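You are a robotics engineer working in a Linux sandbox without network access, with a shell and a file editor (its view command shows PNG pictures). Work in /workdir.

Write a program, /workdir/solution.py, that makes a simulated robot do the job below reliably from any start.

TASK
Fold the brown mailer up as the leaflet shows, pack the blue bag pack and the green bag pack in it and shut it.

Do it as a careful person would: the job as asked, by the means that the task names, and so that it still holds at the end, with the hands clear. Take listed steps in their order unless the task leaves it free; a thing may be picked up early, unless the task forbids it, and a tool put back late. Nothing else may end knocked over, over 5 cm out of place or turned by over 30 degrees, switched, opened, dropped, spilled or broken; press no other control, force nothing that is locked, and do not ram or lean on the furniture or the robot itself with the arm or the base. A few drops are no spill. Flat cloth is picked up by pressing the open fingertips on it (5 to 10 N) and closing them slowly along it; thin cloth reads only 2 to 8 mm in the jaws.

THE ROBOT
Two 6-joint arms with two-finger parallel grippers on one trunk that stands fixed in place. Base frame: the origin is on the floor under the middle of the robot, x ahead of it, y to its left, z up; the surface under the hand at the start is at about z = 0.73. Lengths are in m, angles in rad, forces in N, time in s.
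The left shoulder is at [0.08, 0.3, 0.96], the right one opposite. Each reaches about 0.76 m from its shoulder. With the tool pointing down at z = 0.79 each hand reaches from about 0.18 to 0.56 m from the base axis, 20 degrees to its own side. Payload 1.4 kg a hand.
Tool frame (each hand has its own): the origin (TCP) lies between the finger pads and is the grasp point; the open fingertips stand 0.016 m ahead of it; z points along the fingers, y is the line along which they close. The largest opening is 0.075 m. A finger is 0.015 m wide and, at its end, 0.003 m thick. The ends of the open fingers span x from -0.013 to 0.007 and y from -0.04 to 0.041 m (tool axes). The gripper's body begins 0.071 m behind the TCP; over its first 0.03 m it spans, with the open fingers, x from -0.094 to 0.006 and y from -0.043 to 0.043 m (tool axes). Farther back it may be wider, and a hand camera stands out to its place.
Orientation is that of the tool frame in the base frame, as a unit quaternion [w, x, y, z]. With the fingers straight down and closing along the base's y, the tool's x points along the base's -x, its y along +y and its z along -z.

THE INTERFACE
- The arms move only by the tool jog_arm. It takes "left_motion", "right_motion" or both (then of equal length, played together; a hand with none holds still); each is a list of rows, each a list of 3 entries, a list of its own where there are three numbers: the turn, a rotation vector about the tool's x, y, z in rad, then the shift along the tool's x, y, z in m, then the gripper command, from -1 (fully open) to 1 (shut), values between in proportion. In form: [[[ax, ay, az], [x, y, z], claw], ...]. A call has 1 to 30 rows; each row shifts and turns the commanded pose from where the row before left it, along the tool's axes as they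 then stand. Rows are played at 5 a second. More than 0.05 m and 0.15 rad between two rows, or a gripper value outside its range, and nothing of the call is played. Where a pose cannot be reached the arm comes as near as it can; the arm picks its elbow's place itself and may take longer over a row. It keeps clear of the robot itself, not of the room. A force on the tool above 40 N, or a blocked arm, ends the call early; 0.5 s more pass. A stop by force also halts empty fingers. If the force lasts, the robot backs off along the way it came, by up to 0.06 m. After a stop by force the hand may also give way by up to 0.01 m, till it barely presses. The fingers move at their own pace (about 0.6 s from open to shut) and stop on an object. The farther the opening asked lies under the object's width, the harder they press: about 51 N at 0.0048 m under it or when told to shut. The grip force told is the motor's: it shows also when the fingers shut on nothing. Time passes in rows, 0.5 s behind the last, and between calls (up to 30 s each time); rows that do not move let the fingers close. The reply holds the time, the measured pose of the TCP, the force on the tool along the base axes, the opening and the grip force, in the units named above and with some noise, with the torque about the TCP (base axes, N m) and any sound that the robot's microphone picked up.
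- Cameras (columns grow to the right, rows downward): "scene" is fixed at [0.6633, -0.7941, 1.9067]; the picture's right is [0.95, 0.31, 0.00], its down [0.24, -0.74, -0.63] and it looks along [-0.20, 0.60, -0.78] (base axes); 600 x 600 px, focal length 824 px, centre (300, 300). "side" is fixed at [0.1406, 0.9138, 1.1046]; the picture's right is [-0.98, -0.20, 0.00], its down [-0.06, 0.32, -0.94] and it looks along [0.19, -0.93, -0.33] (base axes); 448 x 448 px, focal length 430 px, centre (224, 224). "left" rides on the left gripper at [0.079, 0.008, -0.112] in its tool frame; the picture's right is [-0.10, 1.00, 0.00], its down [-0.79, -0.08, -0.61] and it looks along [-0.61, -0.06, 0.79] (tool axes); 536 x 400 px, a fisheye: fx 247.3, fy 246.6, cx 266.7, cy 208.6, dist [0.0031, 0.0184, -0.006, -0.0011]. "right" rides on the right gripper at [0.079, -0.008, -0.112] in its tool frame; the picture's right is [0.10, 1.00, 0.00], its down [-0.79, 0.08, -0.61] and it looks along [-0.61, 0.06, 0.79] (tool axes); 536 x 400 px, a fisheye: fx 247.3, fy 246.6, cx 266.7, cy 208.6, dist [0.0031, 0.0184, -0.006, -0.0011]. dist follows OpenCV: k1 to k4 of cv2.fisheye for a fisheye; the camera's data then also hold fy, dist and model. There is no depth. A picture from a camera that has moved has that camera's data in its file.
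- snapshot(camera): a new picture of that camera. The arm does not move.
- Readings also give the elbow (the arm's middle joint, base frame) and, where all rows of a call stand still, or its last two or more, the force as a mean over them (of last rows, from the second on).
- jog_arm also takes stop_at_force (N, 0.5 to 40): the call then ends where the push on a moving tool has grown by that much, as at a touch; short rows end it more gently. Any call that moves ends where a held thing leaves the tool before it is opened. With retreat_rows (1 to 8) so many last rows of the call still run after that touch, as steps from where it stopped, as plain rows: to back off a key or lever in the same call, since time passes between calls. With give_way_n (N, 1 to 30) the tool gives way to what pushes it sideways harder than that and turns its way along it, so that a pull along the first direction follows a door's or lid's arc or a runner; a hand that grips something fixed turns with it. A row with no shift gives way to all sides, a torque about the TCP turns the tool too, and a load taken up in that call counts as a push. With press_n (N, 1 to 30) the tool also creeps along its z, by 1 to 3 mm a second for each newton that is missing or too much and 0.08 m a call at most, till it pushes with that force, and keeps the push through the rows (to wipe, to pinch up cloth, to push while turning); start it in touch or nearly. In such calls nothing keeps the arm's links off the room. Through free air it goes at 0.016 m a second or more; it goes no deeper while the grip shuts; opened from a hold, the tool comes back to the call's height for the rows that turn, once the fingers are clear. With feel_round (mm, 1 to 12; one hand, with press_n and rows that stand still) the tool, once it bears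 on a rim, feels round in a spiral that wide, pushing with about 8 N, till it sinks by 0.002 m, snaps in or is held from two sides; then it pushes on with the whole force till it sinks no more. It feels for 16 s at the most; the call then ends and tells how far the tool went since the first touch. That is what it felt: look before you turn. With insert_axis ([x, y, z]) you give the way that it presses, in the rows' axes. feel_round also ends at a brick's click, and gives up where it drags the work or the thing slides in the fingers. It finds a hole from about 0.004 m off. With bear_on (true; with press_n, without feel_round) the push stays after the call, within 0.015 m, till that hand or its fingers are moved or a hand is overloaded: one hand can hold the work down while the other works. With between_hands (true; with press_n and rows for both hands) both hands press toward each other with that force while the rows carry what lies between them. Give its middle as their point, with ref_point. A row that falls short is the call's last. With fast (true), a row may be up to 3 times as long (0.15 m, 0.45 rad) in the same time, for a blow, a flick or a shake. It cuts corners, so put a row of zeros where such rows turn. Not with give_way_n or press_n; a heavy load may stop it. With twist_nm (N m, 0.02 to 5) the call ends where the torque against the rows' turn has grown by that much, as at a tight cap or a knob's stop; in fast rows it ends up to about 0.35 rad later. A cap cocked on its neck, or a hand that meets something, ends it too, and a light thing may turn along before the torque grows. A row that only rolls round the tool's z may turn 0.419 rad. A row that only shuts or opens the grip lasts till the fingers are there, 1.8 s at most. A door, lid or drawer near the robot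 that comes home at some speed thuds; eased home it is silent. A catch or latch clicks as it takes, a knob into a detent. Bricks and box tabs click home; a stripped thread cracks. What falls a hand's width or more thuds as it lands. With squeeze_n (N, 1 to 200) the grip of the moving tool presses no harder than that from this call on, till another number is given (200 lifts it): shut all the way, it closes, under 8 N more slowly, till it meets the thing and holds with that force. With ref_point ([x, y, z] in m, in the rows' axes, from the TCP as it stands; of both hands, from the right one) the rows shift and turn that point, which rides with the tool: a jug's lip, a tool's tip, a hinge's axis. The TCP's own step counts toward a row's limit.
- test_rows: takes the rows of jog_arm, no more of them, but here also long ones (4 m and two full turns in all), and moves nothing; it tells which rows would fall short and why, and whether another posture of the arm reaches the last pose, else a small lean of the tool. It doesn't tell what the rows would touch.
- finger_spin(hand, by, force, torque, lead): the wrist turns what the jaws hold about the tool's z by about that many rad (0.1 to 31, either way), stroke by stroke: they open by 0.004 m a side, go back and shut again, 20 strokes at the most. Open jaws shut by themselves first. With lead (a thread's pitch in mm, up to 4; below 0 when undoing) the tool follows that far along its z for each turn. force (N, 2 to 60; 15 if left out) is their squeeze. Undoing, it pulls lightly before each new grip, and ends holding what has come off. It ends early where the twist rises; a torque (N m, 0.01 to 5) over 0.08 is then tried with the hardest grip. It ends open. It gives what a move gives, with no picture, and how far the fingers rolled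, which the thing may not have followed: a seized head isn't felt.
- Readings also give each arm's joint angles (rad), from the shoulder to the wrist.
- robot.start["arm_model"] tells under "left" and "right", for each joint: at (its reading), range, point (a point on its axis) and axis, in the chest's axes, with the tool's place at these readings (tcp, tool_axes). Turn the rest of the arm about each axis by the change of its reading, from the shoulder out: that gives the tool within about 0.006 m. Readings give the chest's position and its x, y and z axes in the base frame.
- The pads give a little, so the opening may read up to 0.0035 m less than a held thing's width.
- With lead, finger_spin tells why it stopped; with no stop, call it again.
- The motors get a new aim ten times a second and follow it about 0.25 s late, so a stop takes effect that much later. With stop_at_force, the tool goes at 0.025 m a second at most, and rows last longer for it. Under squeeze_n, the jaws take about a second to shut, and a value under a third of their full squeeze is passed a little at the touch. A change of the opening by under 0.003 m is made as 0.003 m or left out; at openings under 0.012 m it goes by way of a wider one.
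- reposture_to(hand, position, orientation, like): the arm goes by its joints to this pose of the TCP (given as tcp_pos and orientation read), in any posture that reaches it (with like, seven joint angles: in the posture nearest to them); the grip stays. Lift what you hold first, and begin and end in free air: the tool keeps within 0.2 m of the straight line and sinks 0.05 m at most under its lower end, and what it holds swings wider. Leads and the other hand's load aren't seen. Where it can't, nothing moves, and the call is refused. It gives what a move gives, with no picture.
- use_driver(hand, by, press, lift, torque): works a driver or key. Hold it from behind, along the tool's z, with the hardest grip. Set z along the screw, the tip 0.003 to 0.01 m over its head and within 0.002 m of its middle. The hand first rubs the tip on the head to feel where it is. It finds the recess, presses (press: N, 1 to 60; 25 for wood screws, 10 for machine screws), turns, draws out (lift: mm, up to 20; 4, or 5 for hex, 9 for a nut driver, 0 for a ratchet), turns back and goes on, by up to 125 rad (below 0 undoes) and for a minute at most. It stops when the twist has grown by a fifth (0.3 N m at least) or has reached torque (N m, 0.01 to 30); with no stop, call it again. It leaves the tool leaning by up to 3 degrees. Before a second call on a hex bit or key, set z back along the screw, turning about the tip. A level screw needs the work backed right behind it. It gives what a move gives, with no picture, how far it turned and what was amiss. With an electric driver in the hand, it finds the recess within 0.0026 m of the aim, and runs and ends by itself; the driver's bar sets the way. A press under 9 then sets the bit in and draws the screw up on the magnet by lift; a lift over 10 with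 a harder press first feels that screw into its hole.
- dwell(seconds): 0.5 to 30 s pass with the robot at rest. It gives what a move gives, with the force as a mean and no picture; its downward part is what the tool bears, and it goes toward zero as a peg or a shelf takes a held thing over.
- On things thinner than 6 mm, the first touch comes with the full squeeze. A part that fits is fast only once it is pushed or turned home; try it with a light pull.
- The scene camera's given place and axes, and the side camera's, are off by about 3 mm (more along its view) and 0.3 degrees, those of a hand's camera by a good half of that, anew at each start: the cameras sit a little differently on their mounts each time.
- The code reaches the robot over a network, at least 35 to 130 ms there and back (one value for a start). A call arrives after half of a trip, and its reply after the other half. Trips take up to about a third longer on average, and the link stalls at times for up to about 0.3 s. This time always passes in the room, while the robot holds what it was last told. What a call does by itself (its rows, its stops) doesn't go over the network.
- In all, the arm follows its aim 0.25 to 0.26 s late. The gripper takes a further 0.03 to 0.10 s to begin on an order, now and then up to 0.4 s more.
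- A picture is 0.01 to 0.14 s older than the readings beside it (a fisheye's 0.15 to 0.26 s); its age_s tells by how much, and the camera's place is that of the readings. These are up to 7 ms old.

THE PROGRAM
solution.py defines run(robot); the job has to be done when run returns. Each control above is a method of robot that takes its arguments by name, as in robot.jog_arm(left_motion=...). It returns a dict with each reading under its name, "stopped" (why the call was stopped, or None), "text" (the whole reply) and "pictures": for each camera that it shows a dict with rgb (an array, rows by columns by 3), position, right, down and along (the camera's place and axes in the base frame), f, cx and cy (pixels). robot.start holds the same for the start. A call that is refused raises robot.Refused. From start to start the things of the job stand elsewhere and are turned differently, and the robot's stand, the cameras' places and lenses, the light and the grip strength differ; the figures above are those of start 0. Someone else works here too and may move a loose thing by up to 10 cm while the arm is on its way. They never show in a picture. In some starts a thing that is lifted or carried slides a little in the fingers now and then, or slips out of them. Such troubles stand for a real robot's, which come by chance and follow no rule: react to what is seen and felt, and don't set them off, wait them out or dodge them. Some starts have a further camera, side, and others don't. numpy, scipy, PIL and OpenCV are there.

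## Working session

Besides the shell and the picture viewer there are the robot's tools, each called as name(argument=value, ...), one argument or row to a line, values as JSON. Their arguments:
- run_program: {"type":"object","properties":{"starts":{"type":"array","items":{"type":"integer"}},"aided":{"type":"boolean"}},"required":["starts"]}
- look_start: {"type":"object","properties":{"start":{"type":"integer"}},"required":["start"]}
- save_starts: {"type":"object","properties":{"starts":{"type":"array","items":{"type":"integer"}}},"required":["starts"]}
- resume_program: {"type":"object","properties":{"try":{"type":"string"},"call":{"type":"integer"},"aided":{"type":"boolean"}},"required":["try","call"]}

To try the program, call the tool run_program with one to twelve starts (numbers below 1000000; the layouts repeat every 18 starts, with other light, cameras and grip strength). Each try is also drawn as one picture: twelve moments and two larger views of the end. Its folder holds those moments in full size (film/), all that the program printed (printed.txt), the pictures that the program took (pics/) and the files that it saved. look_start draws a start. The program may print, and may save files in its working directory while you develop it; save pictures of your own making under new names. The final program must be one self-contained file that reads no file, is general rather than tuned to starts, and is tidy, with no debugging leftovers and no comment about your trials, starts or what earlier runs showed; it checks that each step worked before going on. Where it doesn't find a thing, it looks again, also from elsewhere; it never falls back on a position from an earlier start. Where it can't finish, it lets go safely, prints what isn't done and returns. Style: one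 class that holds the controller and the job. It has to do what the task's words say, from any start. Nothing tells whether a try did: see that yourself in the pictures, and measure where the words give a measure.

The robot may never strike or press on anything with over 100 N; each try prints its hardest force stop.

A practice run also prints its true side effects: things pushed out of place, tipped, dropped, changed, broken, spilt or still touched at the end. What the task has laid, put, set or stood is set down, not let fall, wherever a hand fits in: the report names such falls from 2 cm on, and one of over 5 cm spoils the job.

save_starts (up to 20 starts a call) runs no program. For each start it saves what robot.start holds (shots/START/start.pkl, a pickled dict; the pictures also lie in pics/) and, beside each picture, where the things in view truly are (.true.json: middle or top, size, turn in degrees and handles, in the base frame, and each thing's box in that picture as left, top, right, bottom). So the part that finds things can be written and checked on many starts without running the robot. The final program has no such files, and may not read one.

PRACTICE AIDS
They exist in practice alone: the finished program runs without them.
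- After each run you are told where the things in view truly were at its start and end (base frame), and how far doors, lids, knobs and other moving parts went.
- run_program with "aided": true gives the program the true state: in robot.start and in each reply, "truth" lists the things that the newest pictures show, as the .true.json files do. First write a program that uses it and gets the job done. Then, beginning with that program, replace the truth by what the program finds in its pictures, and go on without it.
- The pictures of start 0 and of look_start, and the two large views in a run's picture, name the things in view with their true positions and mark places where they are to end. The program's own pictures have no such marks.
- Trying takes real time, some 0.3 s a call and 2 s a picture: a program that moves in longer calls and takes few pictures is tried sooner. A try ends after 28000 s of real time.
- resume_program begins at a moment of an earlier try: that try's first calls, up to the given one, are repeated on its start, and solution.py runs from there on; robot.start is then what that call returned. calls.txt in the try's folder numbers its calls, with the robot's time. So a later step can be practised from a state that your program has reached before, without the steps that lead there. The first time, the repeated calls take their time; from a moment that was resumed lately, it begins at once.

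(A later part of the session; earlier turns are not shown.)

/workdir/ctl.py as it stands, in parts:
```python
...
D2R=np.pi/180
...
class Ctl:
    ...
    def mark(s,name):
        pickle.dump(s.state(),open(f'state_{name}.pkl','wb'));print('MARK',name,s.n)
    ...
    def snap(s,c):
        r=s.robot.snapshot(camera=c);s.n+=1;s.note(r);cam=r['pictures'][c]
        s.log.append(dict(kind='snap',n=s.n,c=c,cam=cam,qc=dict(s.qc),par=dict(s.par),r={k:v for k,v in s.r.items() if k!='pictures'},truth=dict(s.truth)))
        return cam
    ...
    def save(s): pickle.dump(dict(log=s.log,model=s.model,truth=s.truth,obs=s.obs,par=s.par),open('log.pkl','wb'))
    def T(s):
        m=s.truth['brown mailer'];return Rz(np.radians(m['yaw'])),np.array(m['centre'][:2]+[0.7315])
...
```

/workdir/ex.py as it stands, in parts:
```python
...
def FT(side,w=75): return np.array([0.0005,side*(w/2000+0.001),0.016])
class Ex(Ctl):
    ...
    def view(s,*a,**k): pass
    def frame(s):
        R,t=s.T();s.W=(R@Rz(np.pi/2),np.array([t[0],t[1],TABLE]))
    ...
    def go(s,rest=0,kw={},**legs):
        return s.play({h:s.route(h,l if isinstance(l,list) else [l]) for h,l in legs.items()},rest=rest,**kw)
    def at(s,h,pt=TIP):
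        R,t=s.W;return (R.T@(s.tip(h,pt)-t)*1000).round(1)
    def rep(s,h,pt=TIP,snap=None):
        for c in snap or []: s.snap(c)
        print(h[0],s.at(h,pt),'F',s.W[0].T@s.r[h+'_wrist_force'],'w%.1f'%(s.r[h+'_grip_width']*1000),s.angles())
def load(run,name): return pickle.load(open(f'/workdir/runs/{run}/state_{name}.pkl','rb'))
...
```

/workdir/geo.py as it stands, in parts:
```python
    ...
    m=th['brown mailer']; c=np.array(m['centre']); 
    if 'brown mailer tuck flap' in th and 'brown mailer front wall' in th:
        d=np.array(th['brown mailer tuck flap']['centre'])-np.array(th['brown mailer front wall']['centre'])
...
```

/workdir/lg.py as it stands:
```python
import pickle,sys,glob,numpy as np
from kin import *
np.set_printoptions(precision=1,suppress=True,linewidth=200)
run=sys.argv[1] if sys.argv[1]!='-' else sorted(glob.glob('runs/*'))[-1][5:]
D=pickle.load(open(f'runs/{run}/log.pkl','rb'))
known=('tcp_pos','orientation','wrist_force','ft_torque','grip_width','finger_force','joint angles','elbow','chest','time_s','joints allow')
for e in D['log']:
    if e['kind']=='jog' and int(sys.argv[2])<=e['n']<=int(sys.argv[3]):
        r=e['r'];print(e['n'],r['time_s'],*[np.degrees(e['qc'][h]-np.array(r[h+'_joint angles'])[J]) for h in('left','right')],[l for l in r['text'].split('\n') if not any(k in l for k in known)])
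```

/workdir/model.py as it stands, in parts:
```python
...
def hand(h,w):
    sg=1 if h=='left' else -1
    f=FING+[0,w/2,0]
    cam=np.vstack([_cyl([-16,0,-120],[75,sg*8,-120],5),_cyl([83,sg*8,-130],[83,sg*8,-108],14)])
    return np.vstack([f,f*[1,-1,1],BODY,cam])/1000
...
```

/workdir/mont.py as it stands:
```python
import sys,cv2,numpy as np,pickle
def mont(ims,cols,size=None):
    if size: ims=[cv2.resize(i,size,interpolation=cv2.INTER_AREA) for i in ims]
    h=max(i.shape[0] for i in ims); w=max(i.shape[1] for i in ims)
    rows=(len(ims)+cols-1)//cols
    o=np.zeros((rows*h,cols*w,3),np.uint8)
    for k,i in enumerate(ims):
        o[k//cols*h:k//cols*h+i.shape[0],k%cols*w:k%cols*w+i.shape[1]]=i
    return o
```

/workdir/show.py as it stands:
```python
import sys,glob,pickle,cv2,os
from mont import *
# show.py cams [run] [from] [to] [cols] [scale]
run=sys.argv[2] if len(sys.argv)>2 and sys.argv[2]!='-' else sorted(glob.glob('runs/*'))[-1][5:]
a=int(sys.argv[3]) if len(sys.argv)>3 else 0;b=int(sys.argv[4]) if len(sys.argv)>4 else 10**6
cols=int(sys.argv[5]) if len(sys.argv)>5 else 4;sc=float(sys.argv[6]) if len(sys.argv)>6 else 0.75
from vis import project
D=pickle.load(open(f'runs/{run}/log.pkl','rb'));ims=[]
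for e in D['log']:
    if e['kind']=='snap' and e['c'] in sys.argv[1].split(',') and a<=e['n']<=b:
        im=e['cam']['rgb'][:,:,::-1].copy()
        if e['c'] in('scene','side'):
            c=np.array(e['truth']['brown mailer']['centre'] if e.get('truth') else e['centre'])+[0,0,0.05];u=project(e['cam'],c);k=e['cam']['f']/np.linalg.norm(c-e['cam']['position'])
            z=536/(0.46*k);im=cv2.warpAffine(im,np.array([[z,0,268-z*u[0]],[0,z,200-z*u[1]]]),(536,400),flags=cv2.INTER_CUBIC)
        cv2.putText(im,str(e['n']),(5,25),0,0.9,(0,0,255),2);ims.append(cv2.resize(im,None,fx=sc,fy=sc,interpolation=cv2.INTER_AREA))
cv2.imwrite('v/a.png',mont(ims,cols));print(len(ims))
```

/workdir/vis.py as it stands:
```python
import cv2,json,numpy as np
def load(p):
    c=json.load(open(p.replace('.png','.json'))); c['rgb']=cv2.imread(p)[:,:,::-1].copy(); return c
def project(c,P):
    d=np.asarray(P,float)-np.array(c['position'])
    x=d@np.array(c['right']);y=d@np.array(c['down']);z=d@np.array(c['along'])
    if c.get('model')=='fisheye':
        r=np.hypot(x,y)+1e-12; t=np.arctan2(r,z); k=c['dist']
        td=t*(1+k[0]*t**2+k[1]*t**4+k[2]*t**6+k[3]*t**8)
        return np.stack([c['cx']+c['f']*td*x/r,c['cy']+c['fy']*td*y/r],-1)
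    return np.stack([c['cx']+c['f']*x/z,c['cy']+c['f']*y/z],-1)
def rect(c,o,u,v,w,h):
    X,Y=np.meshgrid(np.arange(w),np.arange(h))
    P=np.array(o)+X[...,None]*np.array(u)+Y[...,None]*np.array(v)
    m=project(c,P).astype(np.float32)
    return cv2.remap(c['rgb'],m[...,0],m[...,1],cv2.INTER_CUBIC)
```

```bash
cd /workdir && python lg.py - 36 41; python show.py left,right - 0 200 3 1.0
```

```text
36 88.3 [ 0.3  1.5 -1.2  1.8  0.8  0.4] [ 0.5  0.8  0.4 -0.2 -0.6 -0.4] []
37 90.9 [ 0.5  6.1  2.7 -4.5  0.5  0.5] [ 0.5  0.8  0.3 -0.2 -0.6 -0.4] []
38 97.7 [ 0.4  6.1  2.7 -4.4  0.2  0.4] [ 0.4  0.7  0.3 -0.2 -0.5 -0.4] ['left_mean force: [0.07, 1.2, 18.38]', 'right_mean force: [0.16, -0.42, 2.0]']
40 99.4 [-0.3  3.1  2.3 -3.2 -0.3 -0.8] [ 0.4  0.7  0.2 -0.2 -0.5 -0.4] []
41 100.4 [-0.5  2.7  2.9 -2.4  0.6 -1.4] [ 0.4  0.7  0.2 -0.2 -0.5 -0.4] []
3
```

View /workdir/v/a.png

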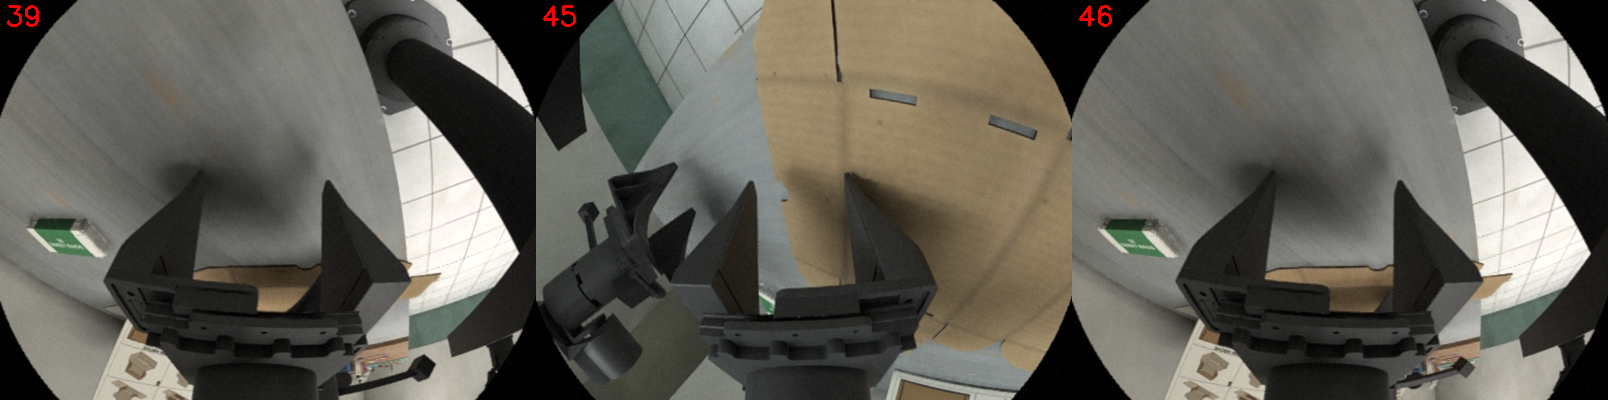

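```bash
cd /workdir
cat > solution.py <<'E'
import sys; sys.path.insert(0,'/workdir')
from ex import *
def run(robot):
    d=Ex(robot,load('018_start14','d'));d.snap('scene');L=d.leg
    h='left';Y=30;o=lambda r:(-90,r,-5);B=FT(-1,70)
    for sq in (4,9,20):
        d.frame();A=FT(1,75);print('sq',sq)
        d.go(left=[L((-43,Y,30),o(4),75,A),L((-43,Y,6),o(4),75,A,v=.008),L((-43-25,Y,4),o(4),75,A*[1,.35,1],push=(0,0,-15),n=4)])
        d.go(left=L((-43-25,Y,4),o(4),50,A*[1,.35,1],push=(0,0,-15),n=7),kw=dict(squeeze_n=sq));d.rep(h,B)
        A=FT(1,69)
        for r in (2,0,-2,-4,-6,-8,-10,-13,-16,-20):
            d.go(left=L((-46,Y,5),o(r),50,A,push=(0,0,-15),n=1));print(r,d.at(h,B),d.r['left_grip_width'],d.r['left_finger_force'],d.truth['brown mailer front wall']['now'])
            if d.r['left_grip_width']<.053: break
        d.go(left=[L((-46,Y,6),o(r),75,A,n=3),L((-46,Y,40),o(r),75,A,n=3)],kw=dict(squeeze_n=200));d.rep(h,B)
    d.save()
E
```

```text
(no output)
```

resume_program(
  try="018_start14",
  call=34,
  aided=true,
)

```text
start 14: the program ran to its end; ended at 117 s after 14 calls; force stops 0; side effects: none; picture: runs/020_start14/film.png
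truly, at the start (base frame, m): brown mailer middle [0.445, -0.003, 0.731], turned -71.0 degrees; blue bag pack middle [0.562, 0.377, 0.738], turned 42.0 degrees; brown mailer inside top [0.449, -0.002, 0.733], turned -71.0 degrees; green bag pack middle [0.608, -0.293, 0.738], turned 153.0 degrees; brown mailer left inner wall middle [0.383, 0.175, 0.731], turned to 0.0 degrees (shut 90.0, open 0.0); brown mailer right inner wall middle [0.507, -0.18, 0.731], turned to 0.0 degrees (shut 90.0, open 0.0); brown mailer right front ear middle [0.405, -0.137, 0.731], turned to -0.0 degrees (shut 90.0, open 0.0)
truly, at the end (base frame, m): brown mailer middle [0.427, -0.011, 0.732], turned -25.0 degrees; blue bag pack middle [0.562, 0.377, 0.738], turned 42.0 degrees; brown mailer inside top [0.428, -0.008, 0.733], turned -25.0 degrees; green bag pack middle [0.608, -0.293, 0.738], turned 153.0 degrees; brown mailer front wall middle [0.391, -0.087, 0.732], turned to 0.0 degrees (shut 90.0, open 0.0); brown mailer left front ear middle [0.289, -0.037, 0.732], turned to 0.1 degrees (shut 90.0, open 0.0); brown mailer left outer wall middle [0.315, 0.041, 0.732], turned to 0.0 degrees (shut 90.0, open 0.0); brown mailer right front ear middle [0.494, -0.134, 0.732], turned to 0.1 degrees (shut 90.0, open 0.0); brown mailer left wall top middle [0.286, 0.055, 0.732], turned to 0.1 degrees (shut 90.0, open 0.0); brown mailer back wall middle [0.462, 0.064, 0.732], turned to -0.0 degrees (shut 90.0, open 0.0); brown mailer right outer wall middle [0.538, -0.064, 0.732], turned to 0.1 degrees (shut 90.0, open 0.0); brown mailer left inner wall middle [0.256, 0.069, 0.732], turned to -0.0 degrees (shut 90.0, open 0.0); brown mailer left back ear middle [0.359, 0.111, 0.732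], turned to 0.0 degrees (shut 90.0, open 0.0); brown mailer right wall top middle [0.568, -0.078, 0.732], turned to 0.0 degrees (shut 90.0, open 0.0); brown mailer right back ear middle [0.564, 0.014, 0.732], turned to 0.1 degrees (shut 90.0, open 0.0); brown mailer right inner wall middle [0.597, -0.092, 0.732], turned to 0.0 degrees (shut 90.0, open 0.0)
truly, parts that move: brown mailer left inner wall turns from 90 (shut) to 0 (open) degrees: 0 at the start, 0 to 0 on the way, -0 at the end; brown mailer right inner wall turns from 90 (shut) to 0 (open) degrees: 0 at the start, 0 to 0 on the way, 0 at the end; brown mailer right front ear turns from 90 (shut) to 0 (open) degrees: -0 at the start, -0 to 0.1 on the way, 0.1 at the end; brown mailer left lid wing turns from 90 (shut) to 0 (open) degrees: 0 at the start, 0 to 0 on the way, 0 at the end; brown mailer left back ear turns from 90 (shut) to 0 (open) degrees: 0 at the start, 0 to 0 on the way, 0 at the end; brown mailer tuck flap turns from 90 (shut) to 0 (open) degrees: 0 at the start, 0 to 0 on the way, 0 at the end; brown mailer lid turns from 90 (shut) to 0 (open) degrees: 0 at the start, 0 to 0 on the way, 0 at the end; brown mailer left wall top turns from 90 (shut) to 0 (open) degrees: 0.1 at the start, 0.1 to 0.1 on the way, 0.1 at the end
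sq 4
l [-123.5   31.1    2. ] F [ 3.   5.2 18.8] w55.7 [37] [0.426, -0.008, 0.732] -26 t0 
2 [-123.2   30.     5. ] 0.0557 3.4 0.0
0 [-121.5   30.8    7.6] 0.052 0.0 0.0
l [-121.1   29.1   42.6] F [ 0.2  1.4 -2.9] w75.0 [40] [0.427, -0.007, 0.732] -26 t0 
sq 9
l [-126.1   35.2    2.5] F [ 0.  -0.5 18.8] w52.0 [42] [0.425, -0.011, 0.732] -25 t0 
2 [-124.7   34.2    4. ] 0.0522 5.9 1.5
l [-119.5   26.8   40.9] F [-0.1  1.3 -2.1] w75.0 [44] [0.427, -0.009, 0.732] -25 t0 
sq 20
l [-125.7   31.3    2.5] F [-1.2 -1.8 18.9] w50.8 [46] [0.425, -0.013, 0.732] -25 t0 
2 [-125.9   30.8    4.6] 0.0511 5.2 1.8
l [-119.5   27.1   40.4] F [-0.2 -0.4 -1.4] w75.0 [48] [0.427, -0.011, 0.732] -25 t0
```

```bash
cd /workdir && cat > solution.py <<'E'
import sys; sys.path.insert(0,'/workdir')
from ex import *
def run(robot):
    d=Ex(robot,load('018_start14','d'));d.snap('scene');d.frame();L=d.leg
    f=FT(-1);oh=(-90,-42,-15);h='right';Y=30
    d.go(left=[L((30,Y,40),oh,0)],right=[L((-125,Y,60),(-90,6,-2),75,f)])
    d.go(left=[L((30,Y,4),oh,v=.008),L((30,Y,4),oh,push=(-3,0,-17),n=4)]);d.frame();d.rep('left')
    for roll,N in ((6,8),(12,8),(3,8)):
        o=(-90,roll,-2);print('roll',roll);d.frame()
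        d.go(right=[L((-122,Y,25),o,75,f),L((-122,Y,1),o,75,f,v=.008),L((-122,Y,1),o,75,f,push=(0,0,-1),n=1)],rest=1);d.rep(h,f)
        d.go(right=L((-110,Y,1),o,75,f,push=(N,0,-.5),n=5));d.rep(h,f)
        P=lambda a,F:L((-51-59*np.cos(a*D2R),Y,2+59*np.sin(a*D2R)),o,75,f,push=(F*np.cos(a*D2R),0,1-F*np.sin(a*D2R)),n=1)
        for a in (2,4,6,8,10,12,14,17,20,25,30,35,40):
            d.go(right=[P(a,N)]);fw=d.truth['brown mailer front wall']['now'];print(a,d.at(h,f),d.W[0].T@d.r['right_wrist_force'],fw)
            if fw<a-12: break
        if fw>25: d.mark('up');break
        d.go(right=[L((-135,Y,40),o,75,f,n=4)]);d.rep(h,f)
    d.save()
E
python dry.py | grep call
```

```text
  call 38: hands 25 (row 4/5) slab 98 limit 1.0 r 4 3
  call 58: hands 24 (row 4/5) slab 101 limit 0.92 r 4 4
  call 59: hands 28 (row 0/1) slab 105 limit 0.92 r 4 0
  call 60: hands 29 (row 0/1) slab 106 limit 0.91 r 4 0
  call 61: hands 30 (row 0/1) slab 106 limit 0.9 r 4 0
```

resume_program(
  try="018_start14",
  call=34,
  aided=true,
)

```text
start 14: the program ran to its end; ended at 129 s after 42 calls; force stops 0; side effects: order box is still touched; picture: runs/021_start14/film.png
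truly, at the start (base frame, m): brown mailer middle [0.445, -0.003, 0.731], turned -71.0 degrees; blue bag pack middle [0.562, 0.377, 0.738], turned 42.0 degrees; brown mailer inside top [0.449, -0.002, 0.733], turned -71.0 degrees; green bag pack middle [0.608, -0.293, 0.738], turned 153.0 degrees; brown mailer left inner wall middle [0.383, 0.175, 0.731], turned to 0.0 degrees (shut 90.0, open 0.0); brown mailer right inner wall middle [0.507, -0.18, 0.731], turned to 0.0 degrees (shut 90.0, open 0.0); brown mailer right front ear middle [0.405, -0.137, 0.731], turned to -0.0 degrees (shut 90.0, open 0.0)
truly, at the end (base frame, m): brown mailer middle [0.429, -0.005, 0.731], turned -26.0 degrees; blue bag pack middle [0.562, 0.377, 0.738], turned 42.0 degrees; brown mailer inside top [0.431, -0.001, 0.733], turned -26.0 degrees; green bag pack middle [0.608, -0.293, 0.738], turned 153.0 degrees; brown mailer back wall middle [0.466, 0.071, 0.731], turned to 0.0 degrees (shut 90.0, open 0.0); brown mailer front wall middle [0.393, -0.08, 0.732], turned to 0.1 degrees (shut 90.0, open 0.0); brown mailer left back ear middle [0.363, 0.119, 0.732], turned to 0.0 degrees (shut 90.0, open 0.0); brown mailer left outer wall middle [0.319, 0.049, 0.732], turned to 0.0 degrees (shut 90.0, open 0.0); brown mailer left front ear middle [0.291, -0.029, 0.732], turned to 0.1 degrees (shut 90.0, open 0.0); brown mailer left wall top middle [0.289, 0.063, 0.732], turned to 0.1 degrees (shut 90.0, open 0.0); brown mailer lid middle [0.501, 0.145, 0.731], turned to -0.0 degrees (shut 90.0, open 0.0); brown mailer left lid wing middle [0.408, 0.19, 0.732], turned to 0.0 degrees (shut 90.0, open 0.0); brown mailer right front ear middle [0.496, -0.128, 0.732], turned to 0.0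 degrees (shut 90.0, open 0.0); brown mailer left inner wall middle [0.26, 0.077, 0.732], turned to 0.0 degrees (shut 90.0, open 0.0); brown mailer right back ear middle [0.567, 0.02, 0.732], turned to 0.1 degrees (shut 90.0, open 0.0); brown mailer right outer wall middle [0.54, -0.058, 0.732], turned to 0.0 degrees (shut 90.0, open 0.0)
truly, parts that move: brown mailer left inner wall turns from 90 (shut) to 0 (open) degrees: 0 at the start, 0 to 0 on the way, 0 at the end; brown mailer right inner wall turns from 90 (shut) to 0 (open) degrees: 0 at the start, 0 to 0 on the way, 0 at the end; brown mailer right front ear turns from 90 (shut) to 0 (open) degrees: -0 at the start, -0 to -0 on the way, 0 at the end; brown mailer left lid wing turns from 90 (shut) to 0 (open) degrees: 0 at the start, 0 to 0 on the way, 0 at the end; brown mailer left back ear turns from 90 (shut) to 0 (open) degrees: 0 at the start, 0 to 0 on the way, 0 at the end; brown mailer tuck flap turns from 90 (shut) to 0 (open) degrees: 0 at the start, 0 to 0 on the way, 0 at the end; brown mailer lid turns from 90 (shut) to 0 (open) degrees: 0 at the start, 0 to 0 on the way, -0 at the end; brown mailer left wall top turns from 90 (shut) to 0 (open) degrees: 0.1 at the start, 0.1 to 0.1 on the way, 0.1 at the end
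l [27.2 34.9  4.2] F [ 3.4  4.6 20.2] w0.0 [37] [0.429, -0.005, 0.731] -26 t0 
roll 6
r [-125.8   32.6    3.6] F [-0.1 -0.7  8.2] w75.0 [38] [0.429, -0.005, 0.731] -26 t0 
r [-110.4   29.9    3.1] F [-13.5   1.9   3.6] w75.0 [39] [0.429, -0.005, 0.731] -26 t0 
2 [-110.1   30.1    3.2] [-9.1 -1.7 -3.5] 0.1
4 [-109.4   29.8    5.4] [-7.5 -0.6 -4.7] 2.1
6 [-109.1   29.6    6.9] [-8.5 -1.  -3.4] 3.0
8 [-109.7   29.6    7.3] [-7.8 -0.4 -4.4] 3.8
10 [-109.4   29.4    8.7] [-8. -1. -4.] 5.0
12 [-109.9   29.7    9.5] [-9.1  0.6 -4.2] 5.7
14 [-109.7   29.6   10.3] [-7.7  0.3 -4.8] 6.7
17 [-109.9   29.7   11.4] [-9.  -0.  -4.8] 7.9
20 [-109.    30.1   13.5] [-8.5  0.4 -4.3] 9.7
25 [-109.    29.5   16. ] [-8.5 -0.7 -5.8] 12.3
r [-128.8   26.6   39.2] F [ 3.5 -2.5 -0.9] w75.0 [50] [0.429, -0.005, 0.731] -26 t0 
roll 12
r [-128.6   29.9    3.7] F [-1.   0.2  8. ] w75.0 [51] [0.429, -0.005, 0.731] -26 t0 
r [-110.    30.7    3.6] F [-13.2   2.4   3.6] w75.0 [52] [0.429, -0.005, 0.731] -26 t0 
2 [-109.8   30.6    3.8] [-9.3 -0.3 -3.9] 0.3
4 [-109.9   30.7    5.5] [-8.4 -0.6 -4.4] 1.8
6 [-108.8   30.8    7.6] [-8.1 -0.7 -4.9] 3.5
8 [-108.9   30.4    8.2] [-8.4 -1.  -3.9] 4.1
10 [-109.2   30.6    9.9] [-8.3 -0.5 -4.2] 6.0
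12 [-109.3   30.2   11.1] [-7.6  0.7 -4.8] 6.9
14 [-109.4   30.3   11.8] [-8.1  0.  -4.6] 7.7
17 [-108.7   30.7   13.9] [-8.9  0.2 -4.8] 9.5
20 [-109.1   31.    14.5] [-8.7  0.3 -5. ] 10.4
25 [-92.6  27.3  22.8] [-1.1  0.  -3.9] 0.0
r [-127.4   25.7   41.6] F [ 2.9 -2.3 -1.9] w75.0 [63] [0.429, -0.005, 0.731] -26 t0 
roll 3
r [-126.4   32.     3.3] F [-1.4 -1.6  8.4] w75.0 [64] [0.429, -0.005, 0.731] -26 t0 
r [-109.1   29.3    3.3] F [-12.7   2.8   3.9] w75.0 [65] [0.429, -0.005, 0.731] -26 t0 
2 [-109.2   29.6    3.1] [-7.7 -0.2 -2.9] 0.0
4 [-109.1   29.5    4.5] [-9.7  1.  -2.9] 1.2
6 [-109.    29.5    6.7] [-8.1 -0.5 -4.5] 2.9
8 [-109.6   29.2    7.1] [-8.7 -0.7 -5.1] 3.7
10 [-109.3   29.     7.9] [-9.4  0.1 -4.7] 4.3
12 [-109.3   29.     8.7] [-7.8 -0.1 -4.8] 5.4
14 [-109.    29.7    9.4] [-8.5  0.2 -4.7] 6.1
17 [-109.    29.3   11.7] [-7.8 -0.6 -5.3] 7.8
20 [-108.8   29.2   12.8] [-8.5 -0.1 -4.6] 9.2
25 [-108.1   29.4   16.2] [-8.5  0.5 -5.5] 12.5
r [-128.9   25.4   39.8] F [ 3.9 -2.1 -0.9] w75.0 [76] [0.429, -0.005, 0.731] -26 t0
```

```bash
cd /workdir
python - <<'E'
s=open('/workdir/solution.py').read()
s=s.replace("((6,8),(12,8),(3,8))","((3,8.5),(6,8.5))")
s=s.replace("push=(F*np.cos(a*D2R),0,1-F*np.sin(a*D2R))","push=(F*np.cos(a*D2R),0,min(5,.5+.24*a)-F*np.sin(a*D2R))")
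s=s.replace("(2,4,6,8,10,12,14,17,20,25,30,35,40)","(4,8,12,15,18,21,24,27,30,35,40,45,50)").replace("fw<a-12","fw<2 and a>5")
open('/workdir/solution.py','w').write(s)
E
```

```text
(no output)
```

resume_program(
  try="018_start14",
  call=34,
  aided=true,
)

```text
start 14: the program ran to its end; ended at 110 s after 21 calls; force stops 0; side effects: order box is still touched; picture: runs/022_start14/film.png
truly, at the start (base frame, m): brown mailer middle [0.445, -0.003, 0.731], turned -71.0 degrees; blue bag pack middle [0.562, 0.377, 0.738], turned 42.0 degrees; brown mailer inside top [0.449, -0.002, 0.733], turned -71.0 degrees; green bag pack middle [0.608, -0.293, 0.738], turned 153.0 degrees; brown mailer left inner wall middle [0.383, 0.175, 0.731], turned to 0.0 degrees (shut 90.0, open 0.0); brown mailer right inner wall middle [0.507, -0.18, 0.731], turned to 0.0 degrees (shut 90.0, open 0.0); brown mailer right front ear middle [0.405, -0.137, 0.731], turned to -0.0 degrees (shut 90.0, open 0.0)
truly, at the end (base frame, m): brown mailer middle [0.429, -0.004, 0.731], turned -26.0 degrees; blue bag pack middle [0.562, 0.377, 0.738], turned 42.0 degrees; brown mailer inside top [0.43, -0.001, 0.733], turned -26.0 degrees; green bag pack middle [0.608, -0.293, 0.738], turned 153.0 degrees; brown mailer back wall middle [0.465, 0.071, 0.732], turned to 0.0 degrees (shut 90.0, open 0.0); brown mailer front wall middle [0.392, -0.079, 0.732], turned to 0.0 degrees (shut 90.0, open 0.0); brown mailer left back ear middle [0.362, 0.119, 0.732], turned to 0.0 degrees (shut 90.0, open 0.0); brown mailer left outer wall middle [0.318, 0.049, 0.732], turned to 0.0 degrees (shut 90.0, open 0.0); brown mailer left front ear middle [0.291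, -0.029, 0.732], turned to 0.1 degrees (shut 90.0, open 0.0); brown mailer left wall top middle [0.288, 0.063, 0.732], turned to 0.1 degrees (shut 90.0, open 0.0); brown mailer lid middle [0.501, 0.145, 0.732], turned to -0.0 degrees (shut 90.0, open 0.0); brown mailer left lid wing middle [0.407, 0.19, 0.732], turned to 0.0 degrees (shut 90.0, open 0.0); brown mailer right back ear middle [0.567, 0.02, 0.732], turned to 0.1 degrees (shut 90.0, open 0.0); brown mailer right front ear middle [0.495, -0.128, 0.732], turned to 0.0 degrees (shut 90.0, open 0.0); brown mailer left inner wall middle [0.259, 0.077, 0.732], turned to 0.0 degrees (shut 90.0, open 0.0); brown mailer right outer wall middle [0.539, -0.058, 0.732], turned to 0.0 degrees (shut 90.0, open 0.0)
truly, parts that move: brown mailer left inner wall turns from 90 (shut) to 0 (open) degrees: 0 at the start, 0 to 0 on the way, 0 at the end; brown mailer right inner wall turns from 90 (shut) to 0 (open) degrees: 0 at the start, 0 to 0 on the way, 0 at the end; brown mailer right front ear turns from 90 (shut) to 0 (open) degrees: -0 at the start, -0 to -0 on the way, 0 at the end; brown mailer left lid wing turns from 90 (shut) to 0 (open) degrees: 0 at the start, 0 to 0 on the way, 0 at the end; brown mailer left back ear turns from 90 (shut) to 0 (open) degrees: 0 at the start, 0 to 0 on the way, 0 at the end; brown mailer tuck flap turns from 90 (shut) to 0 (open) degrees: 0 at the start, 0 to 0 on the way, 0 at the end; brown mailer lid turns from 90 (shut) to 0 (open) degrees: 0 at the start, 0 to 0 on the way, -0 at the end; brown mailer left wall top turns from 90 (shut) to 0 (open) degrees: 0.1 at the start, 0.1 to 0.1 on the way, 0.1 at the end
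l [28.2 31.7  4.2] F [ 3.6  4.7 20.1] w0.0 [37] [0.428, -0.005, 0.731] -26 t0 
roll 3
r [-126.2   31.6    3.6] F [-0.4 -0.8  7.9] w75.0 [38] [0.428, -0.005, 0.731] -26 t0 
r [-109.1   29.     3.5] F [-14.3   1.6   3.8] w75.0 [39] [0.428, -0.005, 0.731] -26 t0 
4 [-108.8   28.8    4.6] [-10.2  -1.1  -3.6] 0.9
8 [-108.7   28.8    9.4] [-10.5   0.   -4.1] 5.6
12 [-108.5   29.1   12.5] [-9.7  0.4 -5.3] 9.0
15 [-108.1   28.7   15.5] [-9.6  0.5 -5.6] 11.6
18 [-107.1   28.5   18. ] [-9.  -0.4 -5.4] 13.7
21 [-48.4  16.6  45.2] [ 0.9  0.3 -0.3] 0.1
r [-128.7   25.1   39.6] F [ 2.3 -2.1 -1.6] w75.0 [46] [0.428, -0.005, 0.731] -26 t0 
roll 6
r [-125.2   33.6    3.1] F [-0.1 -1.7  7.6] w75.0 [47] [0.428, -0.005, 0.731] -26 t0 
r [-108.7   32.4    3.1] F [-14.4   3.1   3.6] w75.0 [48] [0.429, -0.004, 0.731] -26 t0 
4 [-109.1   32.7    5.5] [-9.   0.  -4.1] 2.3
8 [-108.8   32.5    9.8] [-9.  -0.6 -3.3] 6.2
12 [-108.4   32.4   13.1] [-9.5 -0.4 -4.1] 9.3
15 [-108.    32.2   15.4] [-9.7 -0.2 -4.7] 11.5
18 [-107.1   31.6   18.3] [-8.8  0.4 -5.2] 14.2
21 [-50.2  18.4  45.8] [ 0.5 -1.1 -2. ] 0.0
r [-128.6   27.8   41.1] F [ 3.7 -1.9 -1.8] w75.0 [55] [0.429, -0.004, 0.731] -26 t0
```

```bash
cd /workdir
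cat > solution.py <<'E'
import sys; sys.path.insert(0,'/workdir')
from ex import *
def run(robot):
    d=Ex(robot,load('018_start14','d'));d.snap('scene');d.frame();L=d.leg
    fw=lambda:d.truth['brown mailer front wall']['now']
    Y=-45;o=lambda r:(-90,r,-12);A=FT(1,75);Yw=50;w=24;f=FT(-1,w)-[0,-.001,0];ow=lambda r:(-90,r,-3)
    d.go(left=[L((-42,Y,30),o(3.3),75,A)],right=[L((-135,Yw,40),ow(62),w,f)])
    d.go(left=[L((-42,Y,6),o(3.3),75,A,v=.008),L((-42,Y,6),o(3.3),75,A,push=(0,0,-17),n=4)],right=[L((-130,Yw,4),ow(62),w,f,v=.008)]);d.rep('left',A);d.rep('left',FT(-1));d.rep('right',f)
    A=FT(1,70)
    d.go(left=L((-42,Y,6),o(3.3),60,A,push=(2,0,-17),n=5),kw=dict(squeeze_n=7));g=lambda:(d.r['left_grip_width'],d.r['left_finger_force'],fw());print(d.at('left',A),g())
    for r in (-1,-6):
        d.go(left=L((-42,Y,6),o(r),60,A,push=(2,0,-17),n=2));print(r,d.at('left',A),g())
    d.view({'fw':8});d.mark('b')
    d.go(right=L((-102,Yw,4),ow(62),w,f,push=(1,0,0),n=4));d.rep('right',f,['right'])
    d.view({'fw':8});d.mark('w')
    d.save()
E
python dry.py
```

```text
IK! left 20 0.016166460419914028 [0.8 1.4 0.3 1.2 1.7 0.3]
  call 35: hands 16 (row 20/21) slab 9 limit 0.26 l 4 19
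IK! left 1 0.004545177089172464 [0.8 1.5 0.3 1.2 1.7 0.3]
IK! left 2 0.009068313901486392 [0.8 1.4 0.4 1.2 1.7 0.3]
IK! left 3 0.01411680475850505 [0.8 1.4 0.4 1.2 1.7 0.3]
IK! left 4 0.014092776642910615 [0.8 1.4 0.4 1.2 1.7 0.3]
IK! left 5 0.014068660027500832 [0.8 1.4 0.4 1.2 1.7 0.3]
IK! left 6 0.014044471867487047 [0.8 1.4 0.4 1.2 1.7 0.3]
IK! left 7 0.014020228300182094 [0.8 1.4 0.4 1.2 1.7 0.3]
  call 36: hands 2 (row 6/8) slab 11 limit 0.2 l 3 0
IK! left 1 0.0027163409586727126 [0.8 1.5 0.2 1.2 1.7 0.3]
IK! left 2 0.005265529204371531 [0.8 1.5 0.3 1.2 1.7 0.3]
IK! left 3 0.008960270623621537 [0.8 1.4 0.4 1.2 1.7 0.3]
IK! left 4 0.012789300653623279 [0.8 1.4 0.4 1.1 1.7 0.3]
  call 37: hands 11 (row 0/5) slab 13 limit 0.2 l 3 0
[-38.5 -32.8   5.7] (0.075, 0.1, 0.0)
IK! left 1 0.004901081440027732 [0.8 1.5 0.3 1.2 1.6 0.3]
  call 38: hands 25 (row 0/2) slab 13 limit 0.2 l 3 0
-1 [-41.7 -41.    6.2] (0.075, 0.1, 0.0)
  call 39: hands 32 (row 0/2) slab 13 limit 0.24 l 3 1
-6 [-43.6 -45.3   6.6] (0.075, 0.1, 0.0)
  view  l table 5 {'base': 2.3, 'fw': 1.1}
  view  r table 2 {}
  call 40: hands 11 (row 3/4) slab 16 limit 0.28 r 4 0
  view  l table 5 {'base': 2.3, 'fw': 1.1}
  view  r table 2 {'fw': -0.9}
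```

View /workdir/v/a.png

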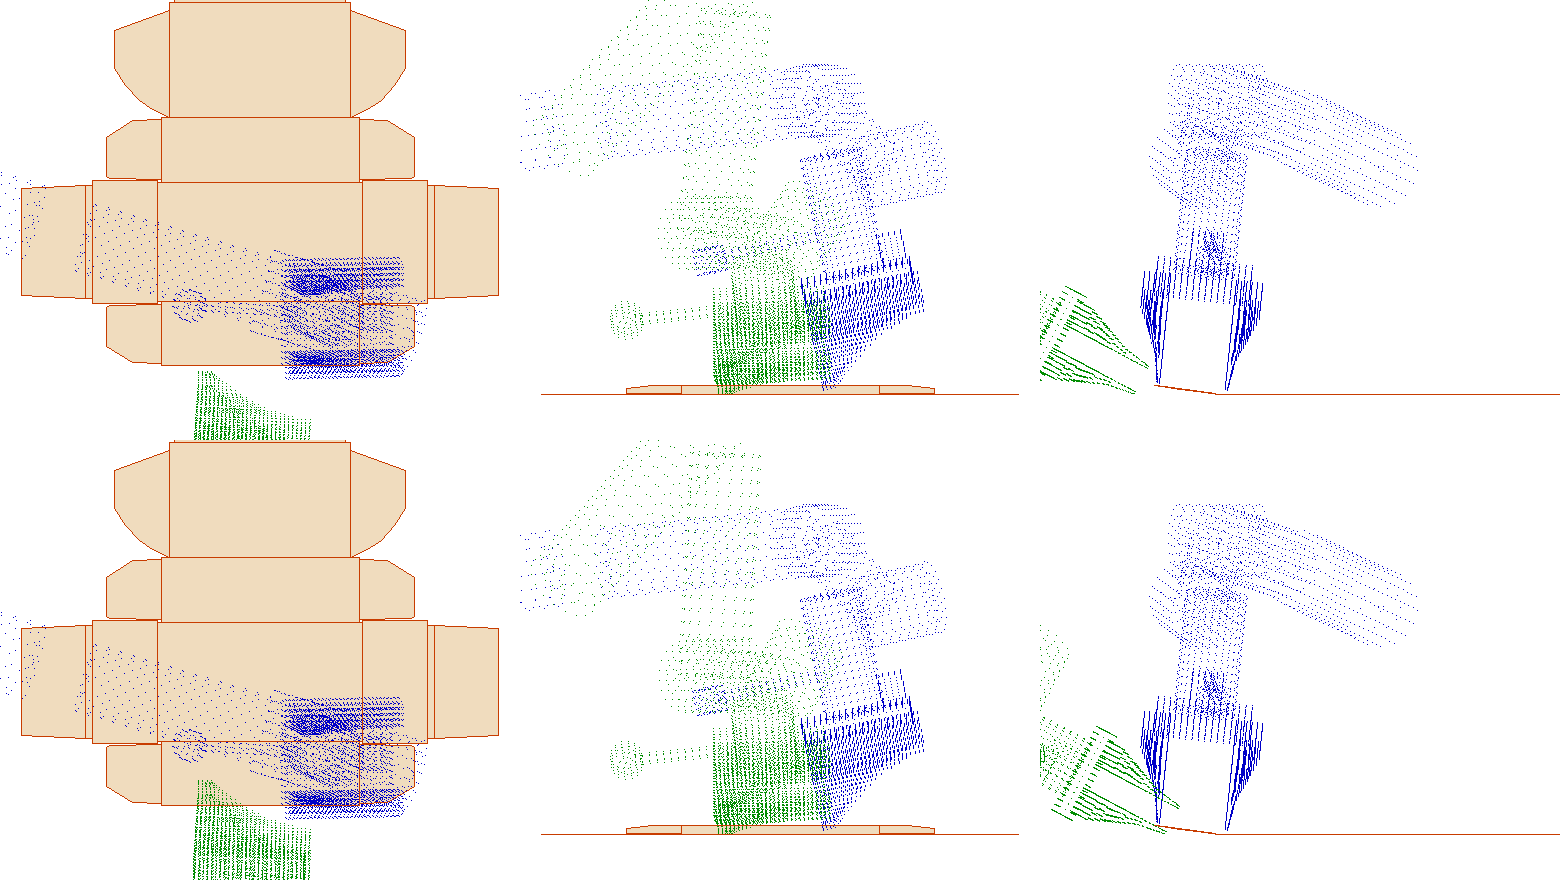

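```bash
cd /workdir && sed -i 's/Y=-45;o=/Y=45;o=/; s/Yw=50/Yw=-60/; s/ow=lambda r:(-90,r,-3)/ow=lambda r:(-90,r,0)/' solution.py && python dry.py
```

```text
  call 35: hands 13 (row 17/18) slab 76 limit 0.47 l 4 0
  call 36: hands 18 (row 2/7) slab 60 limit 0.6 r 5 0
  call 37: hands 28 (row 0/5) slab 63 limit 0.78 l 4 0
[-42.8  45.3   6.6] (0.075, 0.1, 0.0)
-1 [-42.9  45.3   6.5] (0.075, 0.1, 0.0)
-6 [-43.3  45.3   6.5] (0.075, 0.1, 0.0)
  view  l table 5 {'base': 2.3, 'fw': 1.1}
  view  r table 2 {}
  call 40: hands 26 (row 3/4) slab 82 limit 0.61 r 5 0
  view  l table 5 {'base': 2.3, 'fw': 1.1}
  view  r table 2 {'fw': -0.7, 'rfe': 6.3}
```

```bash
cd /workdir && sed -i 's/L((-135,Yw,40)/L((-165,Yw,30)/; s/L((-130,Yw,4)/L((-140,Yw,4)/; s/Yw=-60/Yw=-66/' solution.py && python dry.py
```

```text
[-42.8  45.3   6.6] (0.075, 0.1, 0.0)
-1 [-42.9  45.3   6.5] (0.075, 0.1, 0.0)
-6 [-43.3  45.3   6.5] (0.075, 0.1, 0.0)
  view  l table 5 {'base': 2.3, 'fw': 1.1}
  view  r table 2 {}
  view  l table 5 {'base': 2.3, 'fw': 1.1}
  view  r table 2 {'fw': -0.7, 'rfe': 3.9}
```

resume_program(
  try="018_start14",
  call=34,
  aided=true,
)

```text
start 14: the program ran to its end; ended at 95 s after 8 calls; force stops 0; side effects: order box is still touched; order box front is still touched; picture: runs/023_start14/film.png
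truly, at the start (base frame, m): brown mailer middle [0.445, -0.003, 0.731], turned -71.0 degrees; blue bag pack middle [0.562, 0.377, 0.738], turned 42.0 degrees; brown mailer inside top [0.449, -0.002, 0.733], turned -71.0 degrees; green bag pack middle [0.608, -0.293, 0.738], turned 153.0 degrees; brown mailer left inner wall middle [0.383, 0.175, 0.731], turned to 0.0 degrees (shut 90.0, open 0.0); brown mailer right inner wall middle [0.507, -0.18, 0.731], turned to 0.0 degrees (shut 90.0, open 0.0); brown mailer right front ear middle [0.405, -0.137, 0.731], turned to -0.0 degrees (shut 90.0, open 0.0)
truly, at the end (base frame, m): brown mailer middle [0.427, -0.006, 0.731], turned -26.0 degrees; blue bag pack middle [0.562, 0.377, 0.738], turned 42.0 degrees; brown mailer inside top [0.429, -0.003, 0.733], turned -26.0 degrees; green bag pack middle [0.608, -0.293, 0.738], turned 153.0 degrees; brown mailer front wall middle [0.391, -0.081, 0.736], turned to 9.6 degrees (shut 90.0, open 0.0); brown mailer right front ear middle [0.494, -0.129, 0.736], turned to 0.0 degrees (shut 90.0, open 0.0); brown mailer left front ear middle [0.289, -0.031, 0.736], turned to 0.1 degrees (shut 90.0, open 0.0); brown mailer left outer wall middle [0.316, 0.047, 0.732], turned to 0.0 degrees (shut 90.0, open 0.0); brown mailer right outer wall middle [0.538, -0.059, 0.732], turned to 0.0 degrees (shut 90.0, open 0.0); brown mailer left wall top middle [0.287, 0.061, 0.732], turned to 0.1 degrees (shut 90.0, open 0.0); brown mailer right wall top middle [0.568, -0.073, 0.732], turned to -0.0 degrees (shut 90.0, open 0.0); brown mailer left inner wall middle [0.257, 0.075, 0.732], turned to 0.0 degrees (shut 90.0, open 0.0); brown mailer right inner wall middle [0.597, -0.087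, 0.732], turned to -0.0 degrees (shut 90.0, open 0.0); brown mailer back wall middle [0.463, 0.069, 0.732], turned to 0.0 degrees (shut 90.0, open 0.0); brown mailer left back ear middle [0.36, 0.117, 0.732], turned to 0.0 degrees (shut 90.0, open 0.0); brown mailer right back ear middle [0.565, 0.019, 0.732], turned to 0.1 degrees (shut 90.0, open 0.0)
truly, parts that move: brown mailer left inner wall turns from 90 (shut) to 0 (open) degrees: 0 at the start, 0 to 0 on the way, 0 at the end; brown mailer right inner wall turns from 90 (shut) to 0 (open) degrees: 0 at the start, 0 to 0 on the way, -0 at the end; brown mailer right front ear turns from 90 (shut) to 0 (open) degrees: -0 at the start, -0 to -0 on the way, 0 at the end; brown mailer left lid wing turns from 90 (shut) to 0 (open) degrees: 0 at the start, 0 to 0 on the way, 0 at the end; brown mailer left back ear turns from 90 (shut) to 0 (open) degrees: 0 at the start, 0 to 0 on the way, 0 at the end; brown mailer tuck flap turns from 90 (shut) to 0 (open) degrees: 0 at the start, 0 to 0 on the way, 0 at the end; brown mailer lid turns from 90 (shut) to 0 (open) degrees: 0 at the start, 0 to 0 on the way, 0 at the end; brown mailer left wall top turns from 90 (shut) to 0 (open) degrees: 0.1 at the start, 0.1 to 0.1 on the way, 0.1 at the end
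l [-43.2  50.1   5.1] F [ 3.   0.9 20.3] w74.5 [37] [0.428, -0.004, 0.732] -26 t0 
l [-120.1   49.2    2.2] F [ 3.   0.9 20.3] w74.5 [37] [0.428, -0.004, 0.732] -26 t0 
r [-140.5  -65.8    4.1] F [-3.   1.8  4. ] w23.9 [37] [0.428, -0.004, 0.732] -26 t0 
[-44.5  48.9   5.8] (0.0637, 9.1, 0.2)
-1 [-44.1  48.7   5.5] (0.0637, 8.6, 4.3)
-6 [-43.8  49.1   4.8] (0.0635, 7.8, 9.3)
MARK b 40
r [-101.9  -64.8    4.9] F [-3.1  2.8  2.9] w23.9 [42] [0.427, -0.006, 0.731] -26 t0 fw=10
MARK w 42
```

```bash
cd /workdir
cat > solution.py <<'E'
import sys; sys.path.insert(0,'/workdir')
from ex import *
def run(robot):
    d=Ex(robot,load('023_start14','w'));d.frame();L=d.leg
    fw=lambda:d.truth['brown mailer front wall']['now']
    Y=45;o=lambda r:(-90,r,-12);Yw=-66;w=24;f=FT(-1,w)-[0,-.001,0];ow=lambda r:(-90,r,0)
    def P(a,T,depth=12,rel=8,w=24):
        r=min(62,90-rel-a);c,s=np.cos(a*D2R),np.sin(a*D2R)
        return L((-54-59*c-1.5*s,Yw,1.5+59*s-1.5*c),ow(r),w,np.array([0.0005,-w/2000,0.016-depth/1000]),push=(T*s,0,T*c),n=1)
    d.go(right=[P(12,2),P(14,3)]);print(fw())
    d.go(left=L((-40,Y,6),o(-6),75,FT(1),push=(0,0,-17),n=3),kw=dict(squeeze_n=200));print(fw())
    for a in (20,25,30,35,40,45,50,55,50,45,40,35,30,25):
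        d.go(right=P(a,3));print(a,fw(),d.at('right',f),d.W[0].T@d.r['right_wrist_force'],d.W[0].T@d.r['right_ft_torque']*10)
        if a==55: d.view({'fw':55})
    d.mark('y');d.save()
E
python dry.py | grep -v '^[0-9]'
```

```text
  call 43: hands 28 (row 1/2) slab 82 limit 0.64 r 5 0
  call 44: hands 24 (row 2/3) slab 74 limit 0.9 l 4 0
  call 45: hands 22 (row 0/1) slab 74 limit 0.64 r 5 0
  call 46: hands 20 (row 0/1) slab 74 limit 0.72 r 5 0
  call 47: hands 20 (row 0/1) slab 74 limit 0.79 r 5 0
  call 48: hands 20 (row 0/1) slab 74 limit 0.87 r 5 0
  call 49: hands 19 (row 0/1) slab 74 limit 0.95 r 5 0
  call 50: hands 15 (row 0/1) slab 74 limit 1.03 r 5 0
  call 51: hands 11 (row 0/1) slab 74 limit 1.1 r 5 0
  call 52: hands 3 (row 0/1) slab 74 limit 1.15 r 4 0
  view  l table 5 {'base': 1.7}
  view  r table 37 {'fw': 0.3, 'rfe': 3.9}
  call 53: hands 14 (row 0/1) slab 74 limit 1.1 r 5 0
  call 54: hands 17 (row 0/1) slab 74 limit 1.03 r 5 0
  call 55: hands 20 (row 0/1) slab 74 limit 0.95 r 5 0
  call 56: hands 20 (row 0/1) slab 74 limit 0.87 r 5 0
  call 57: hands 20 (row 0/1) slab 74 limit 0.79 r 5 0
  call 58: hands 20 (row 0/1) slab 74 limit 0.72 r 5 0
```

resume_program(
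  try="023_start14",
  call=42,
  aided=true,
)

```text
start 14: the program ran to its end; ended at 108 s after 16 calls; force stops 0; side effects: order box is still touched; picture: runs/024_start14/film.png
truly, at the start (base frame, m): brown mailer middle [0.445, -0.003, 0.731], turned -71.0 degrees; blue bag pack middle [0.562, 0.377, 0.738], turned 42.0 degrees; brown mailer inside top [0.449, -0.002, 0.733], turned -71.0 degrees; green bag pack middle [0.608, -0.293, 0.738], turned 153.0 degrees; brown mailer left inner wall middle [0.383, 0.175, 0.731], turned to 0.0 degrees (shut 90.0, open 0.0); brown mailer right inner wall middle [0.507, -0.18, 0.731], turned to 0.0 degrees (shut 90.0, open 0.0); brown mailer right front ear middle [0.405, -0.137, 0.731], turned to -0.0 degrees (shut 90.0, open 0.0)
truly, at the end (base frame, m): brown mailer middle [0.428, 0.006, 0.731], turned -20.0 degrees; blue bag pack middle [0.562, 0.377, 0.738], turned 42.0 degrees; brown mailer inside top [0.429, 0.009, 0.733], turned -20.0 degrees; green bag pack middle [0.608, -0.293, 0.738], turned 153.0 degrees; brown mailer front wall middle [0.4, -0.073, 0.736], turned to 8.4 degrees (shut 90.0, open 0.0); brown mailer left front ear middle [0.293, -0.034, 0.736], turned to 0.1 degrees (shut 90.0, open 0.0); brown mailer right front ear middle [0.507, -0.11, 0.736], turned to 0.0 degrees (shut 90.0, open 0.0); brown mailer left outer wall middle [0.312, 0.047, 0.732], turned to 0.8 degrees (shut 90.0, open 0.0); brown mailer left wall top middle [0.281, 0.058, 0.732], turned to 0.1 degrees (shut 90.0, open 0.0); brown mailer right outer wall middle [0.543, -0.036, 0.732], turned to 0.0 degrees (shut 90.0, open 0.0); brown mailer left inner wall middle [0.25,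 0.069, 0.733], turned to -0.0 degrees (shut 90.0, open 0.0); brown mailer right wall top middle [0.574, -0.047, 0.732], turned to -0.0 degrees (shut 90.0, open 0.0); brown mailer back wall middle [0.456, 0.084, 0.732], turned to 0.0 degrees (shut 90.0, open 0.0); brown mailer left back ear middle [0.348, 0.121, 0.732], turned to 0.8 degrees (shut 90.0, open 0.0); brown mailer right inner wall middle [0.605, -0.058, 0.732], turned to -0.0 degrees (shut 90.0, open 0.0); brown mailer right back ear middle [0.562, 0.045, 0.732], turned to 0.1 degrees (shut 90.0, open 0.0)
truly, parts that move: brown mailer left inner wall turns from 90 (shut) to 0 (open) degrees: 0 at the start, 0 to 0 on the way, -0 at the end; brown mailer right inner wall turns from 90 (shut) to 0 (open) degrees: 0 at the start, 0 to 0 on the way, -0 at the end; brown mailer right front ear turns from 90 (shut) to 0 (open) degrees: -0 at the start, -0 to -0 on the way, 0 at the end; brown mailer left lid wing turns from 90 (shut) to 0 (open) degrees: 0 at the start, 0 to 0 on the way, 0 at the end; brown mailer left back ear turns from 90 (shut) to 0 (open) degrees: 0 at the start, 0 to 0.8 on the way, 0.8 at the end; brown mailer tuck flap turns from 90 (shut) to 0 (open) degrees: 0 at the start, 0 to 0 on the way, 0 at the end; brown mailer lid turns from 90 (shut) to 0 (open) degrees: 0 at the start, 0 to 0 on the way, 0 at the end; brown mailer left wall top turns from 90 (shut) to 0 (open) degrees: 0.1 at the start, 0.1 to 0.1 on the way, 0.1 at the end
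9.9
10.4
20 13.1 [-102.7  -64.4   11.1] [ 0.8 -2.6 -7.5] [-0.6 -0.8  0.9]
25 17.6 [-97.4 -65.9  17.4] [-1.2  0.9 -6.2] [0.1 0.  0.4]
30 21.6 [-96.3 -66.   21. ] [-1.6  0.9 -7.2] [-0.  -0.1  0.2]
35 24.7 [-95.  -65.9  23.6] [-2.1  0.3 -6.2] [-0.1 -0.6  0.2]
40 28.2 [-92.1 -66.7  26.2] [-1.9 -0.2 -6.5] [-0.4 -0.6  0. ]
45 28.5 [-87.6 -68.9  30.8] [-2.7 -0.3 -5.6] [-0.2 -0.2  0.6]
50 8.4 [-63.3 -76.9  59.9] [-1.8  3.8  1.7] [-0.7 -0.2  0.5]
55 8.4 [-60.7 -72.5  54. ] [-2.3  3.   1.2] [-0.5 -0.3  0.3]
50 8.4 [-81.3 -68.1  41.2] [ 1.4 -3.3 -2.6] [ 0.7  0.1 -0.6]
45 8.4 [-79.8 -70.3  46.1] [ 3.1 -3.4 -1.5] [ 0.3  1.2 -0.5]
40 8.4 [-84.3 -68.6  38.4] [ 0.1 -0.5  2.1] [0.1 0.9 0. ]
35 8.4 [-90.8 -64.9  32.1] [-0.3 -0.6  2. ] [-0.2  0.4  0.2]
30 8.4 [-93.4 -66.8  29.5] [ 0.8 -0.1  1.5] [ 0.1  0.8 -0.3]
25 8.4 [-97.  -64.6  24.2] [-0.6 -0.5  0.4] [ 0.   0.4 -0.3]
MARK y 58
```

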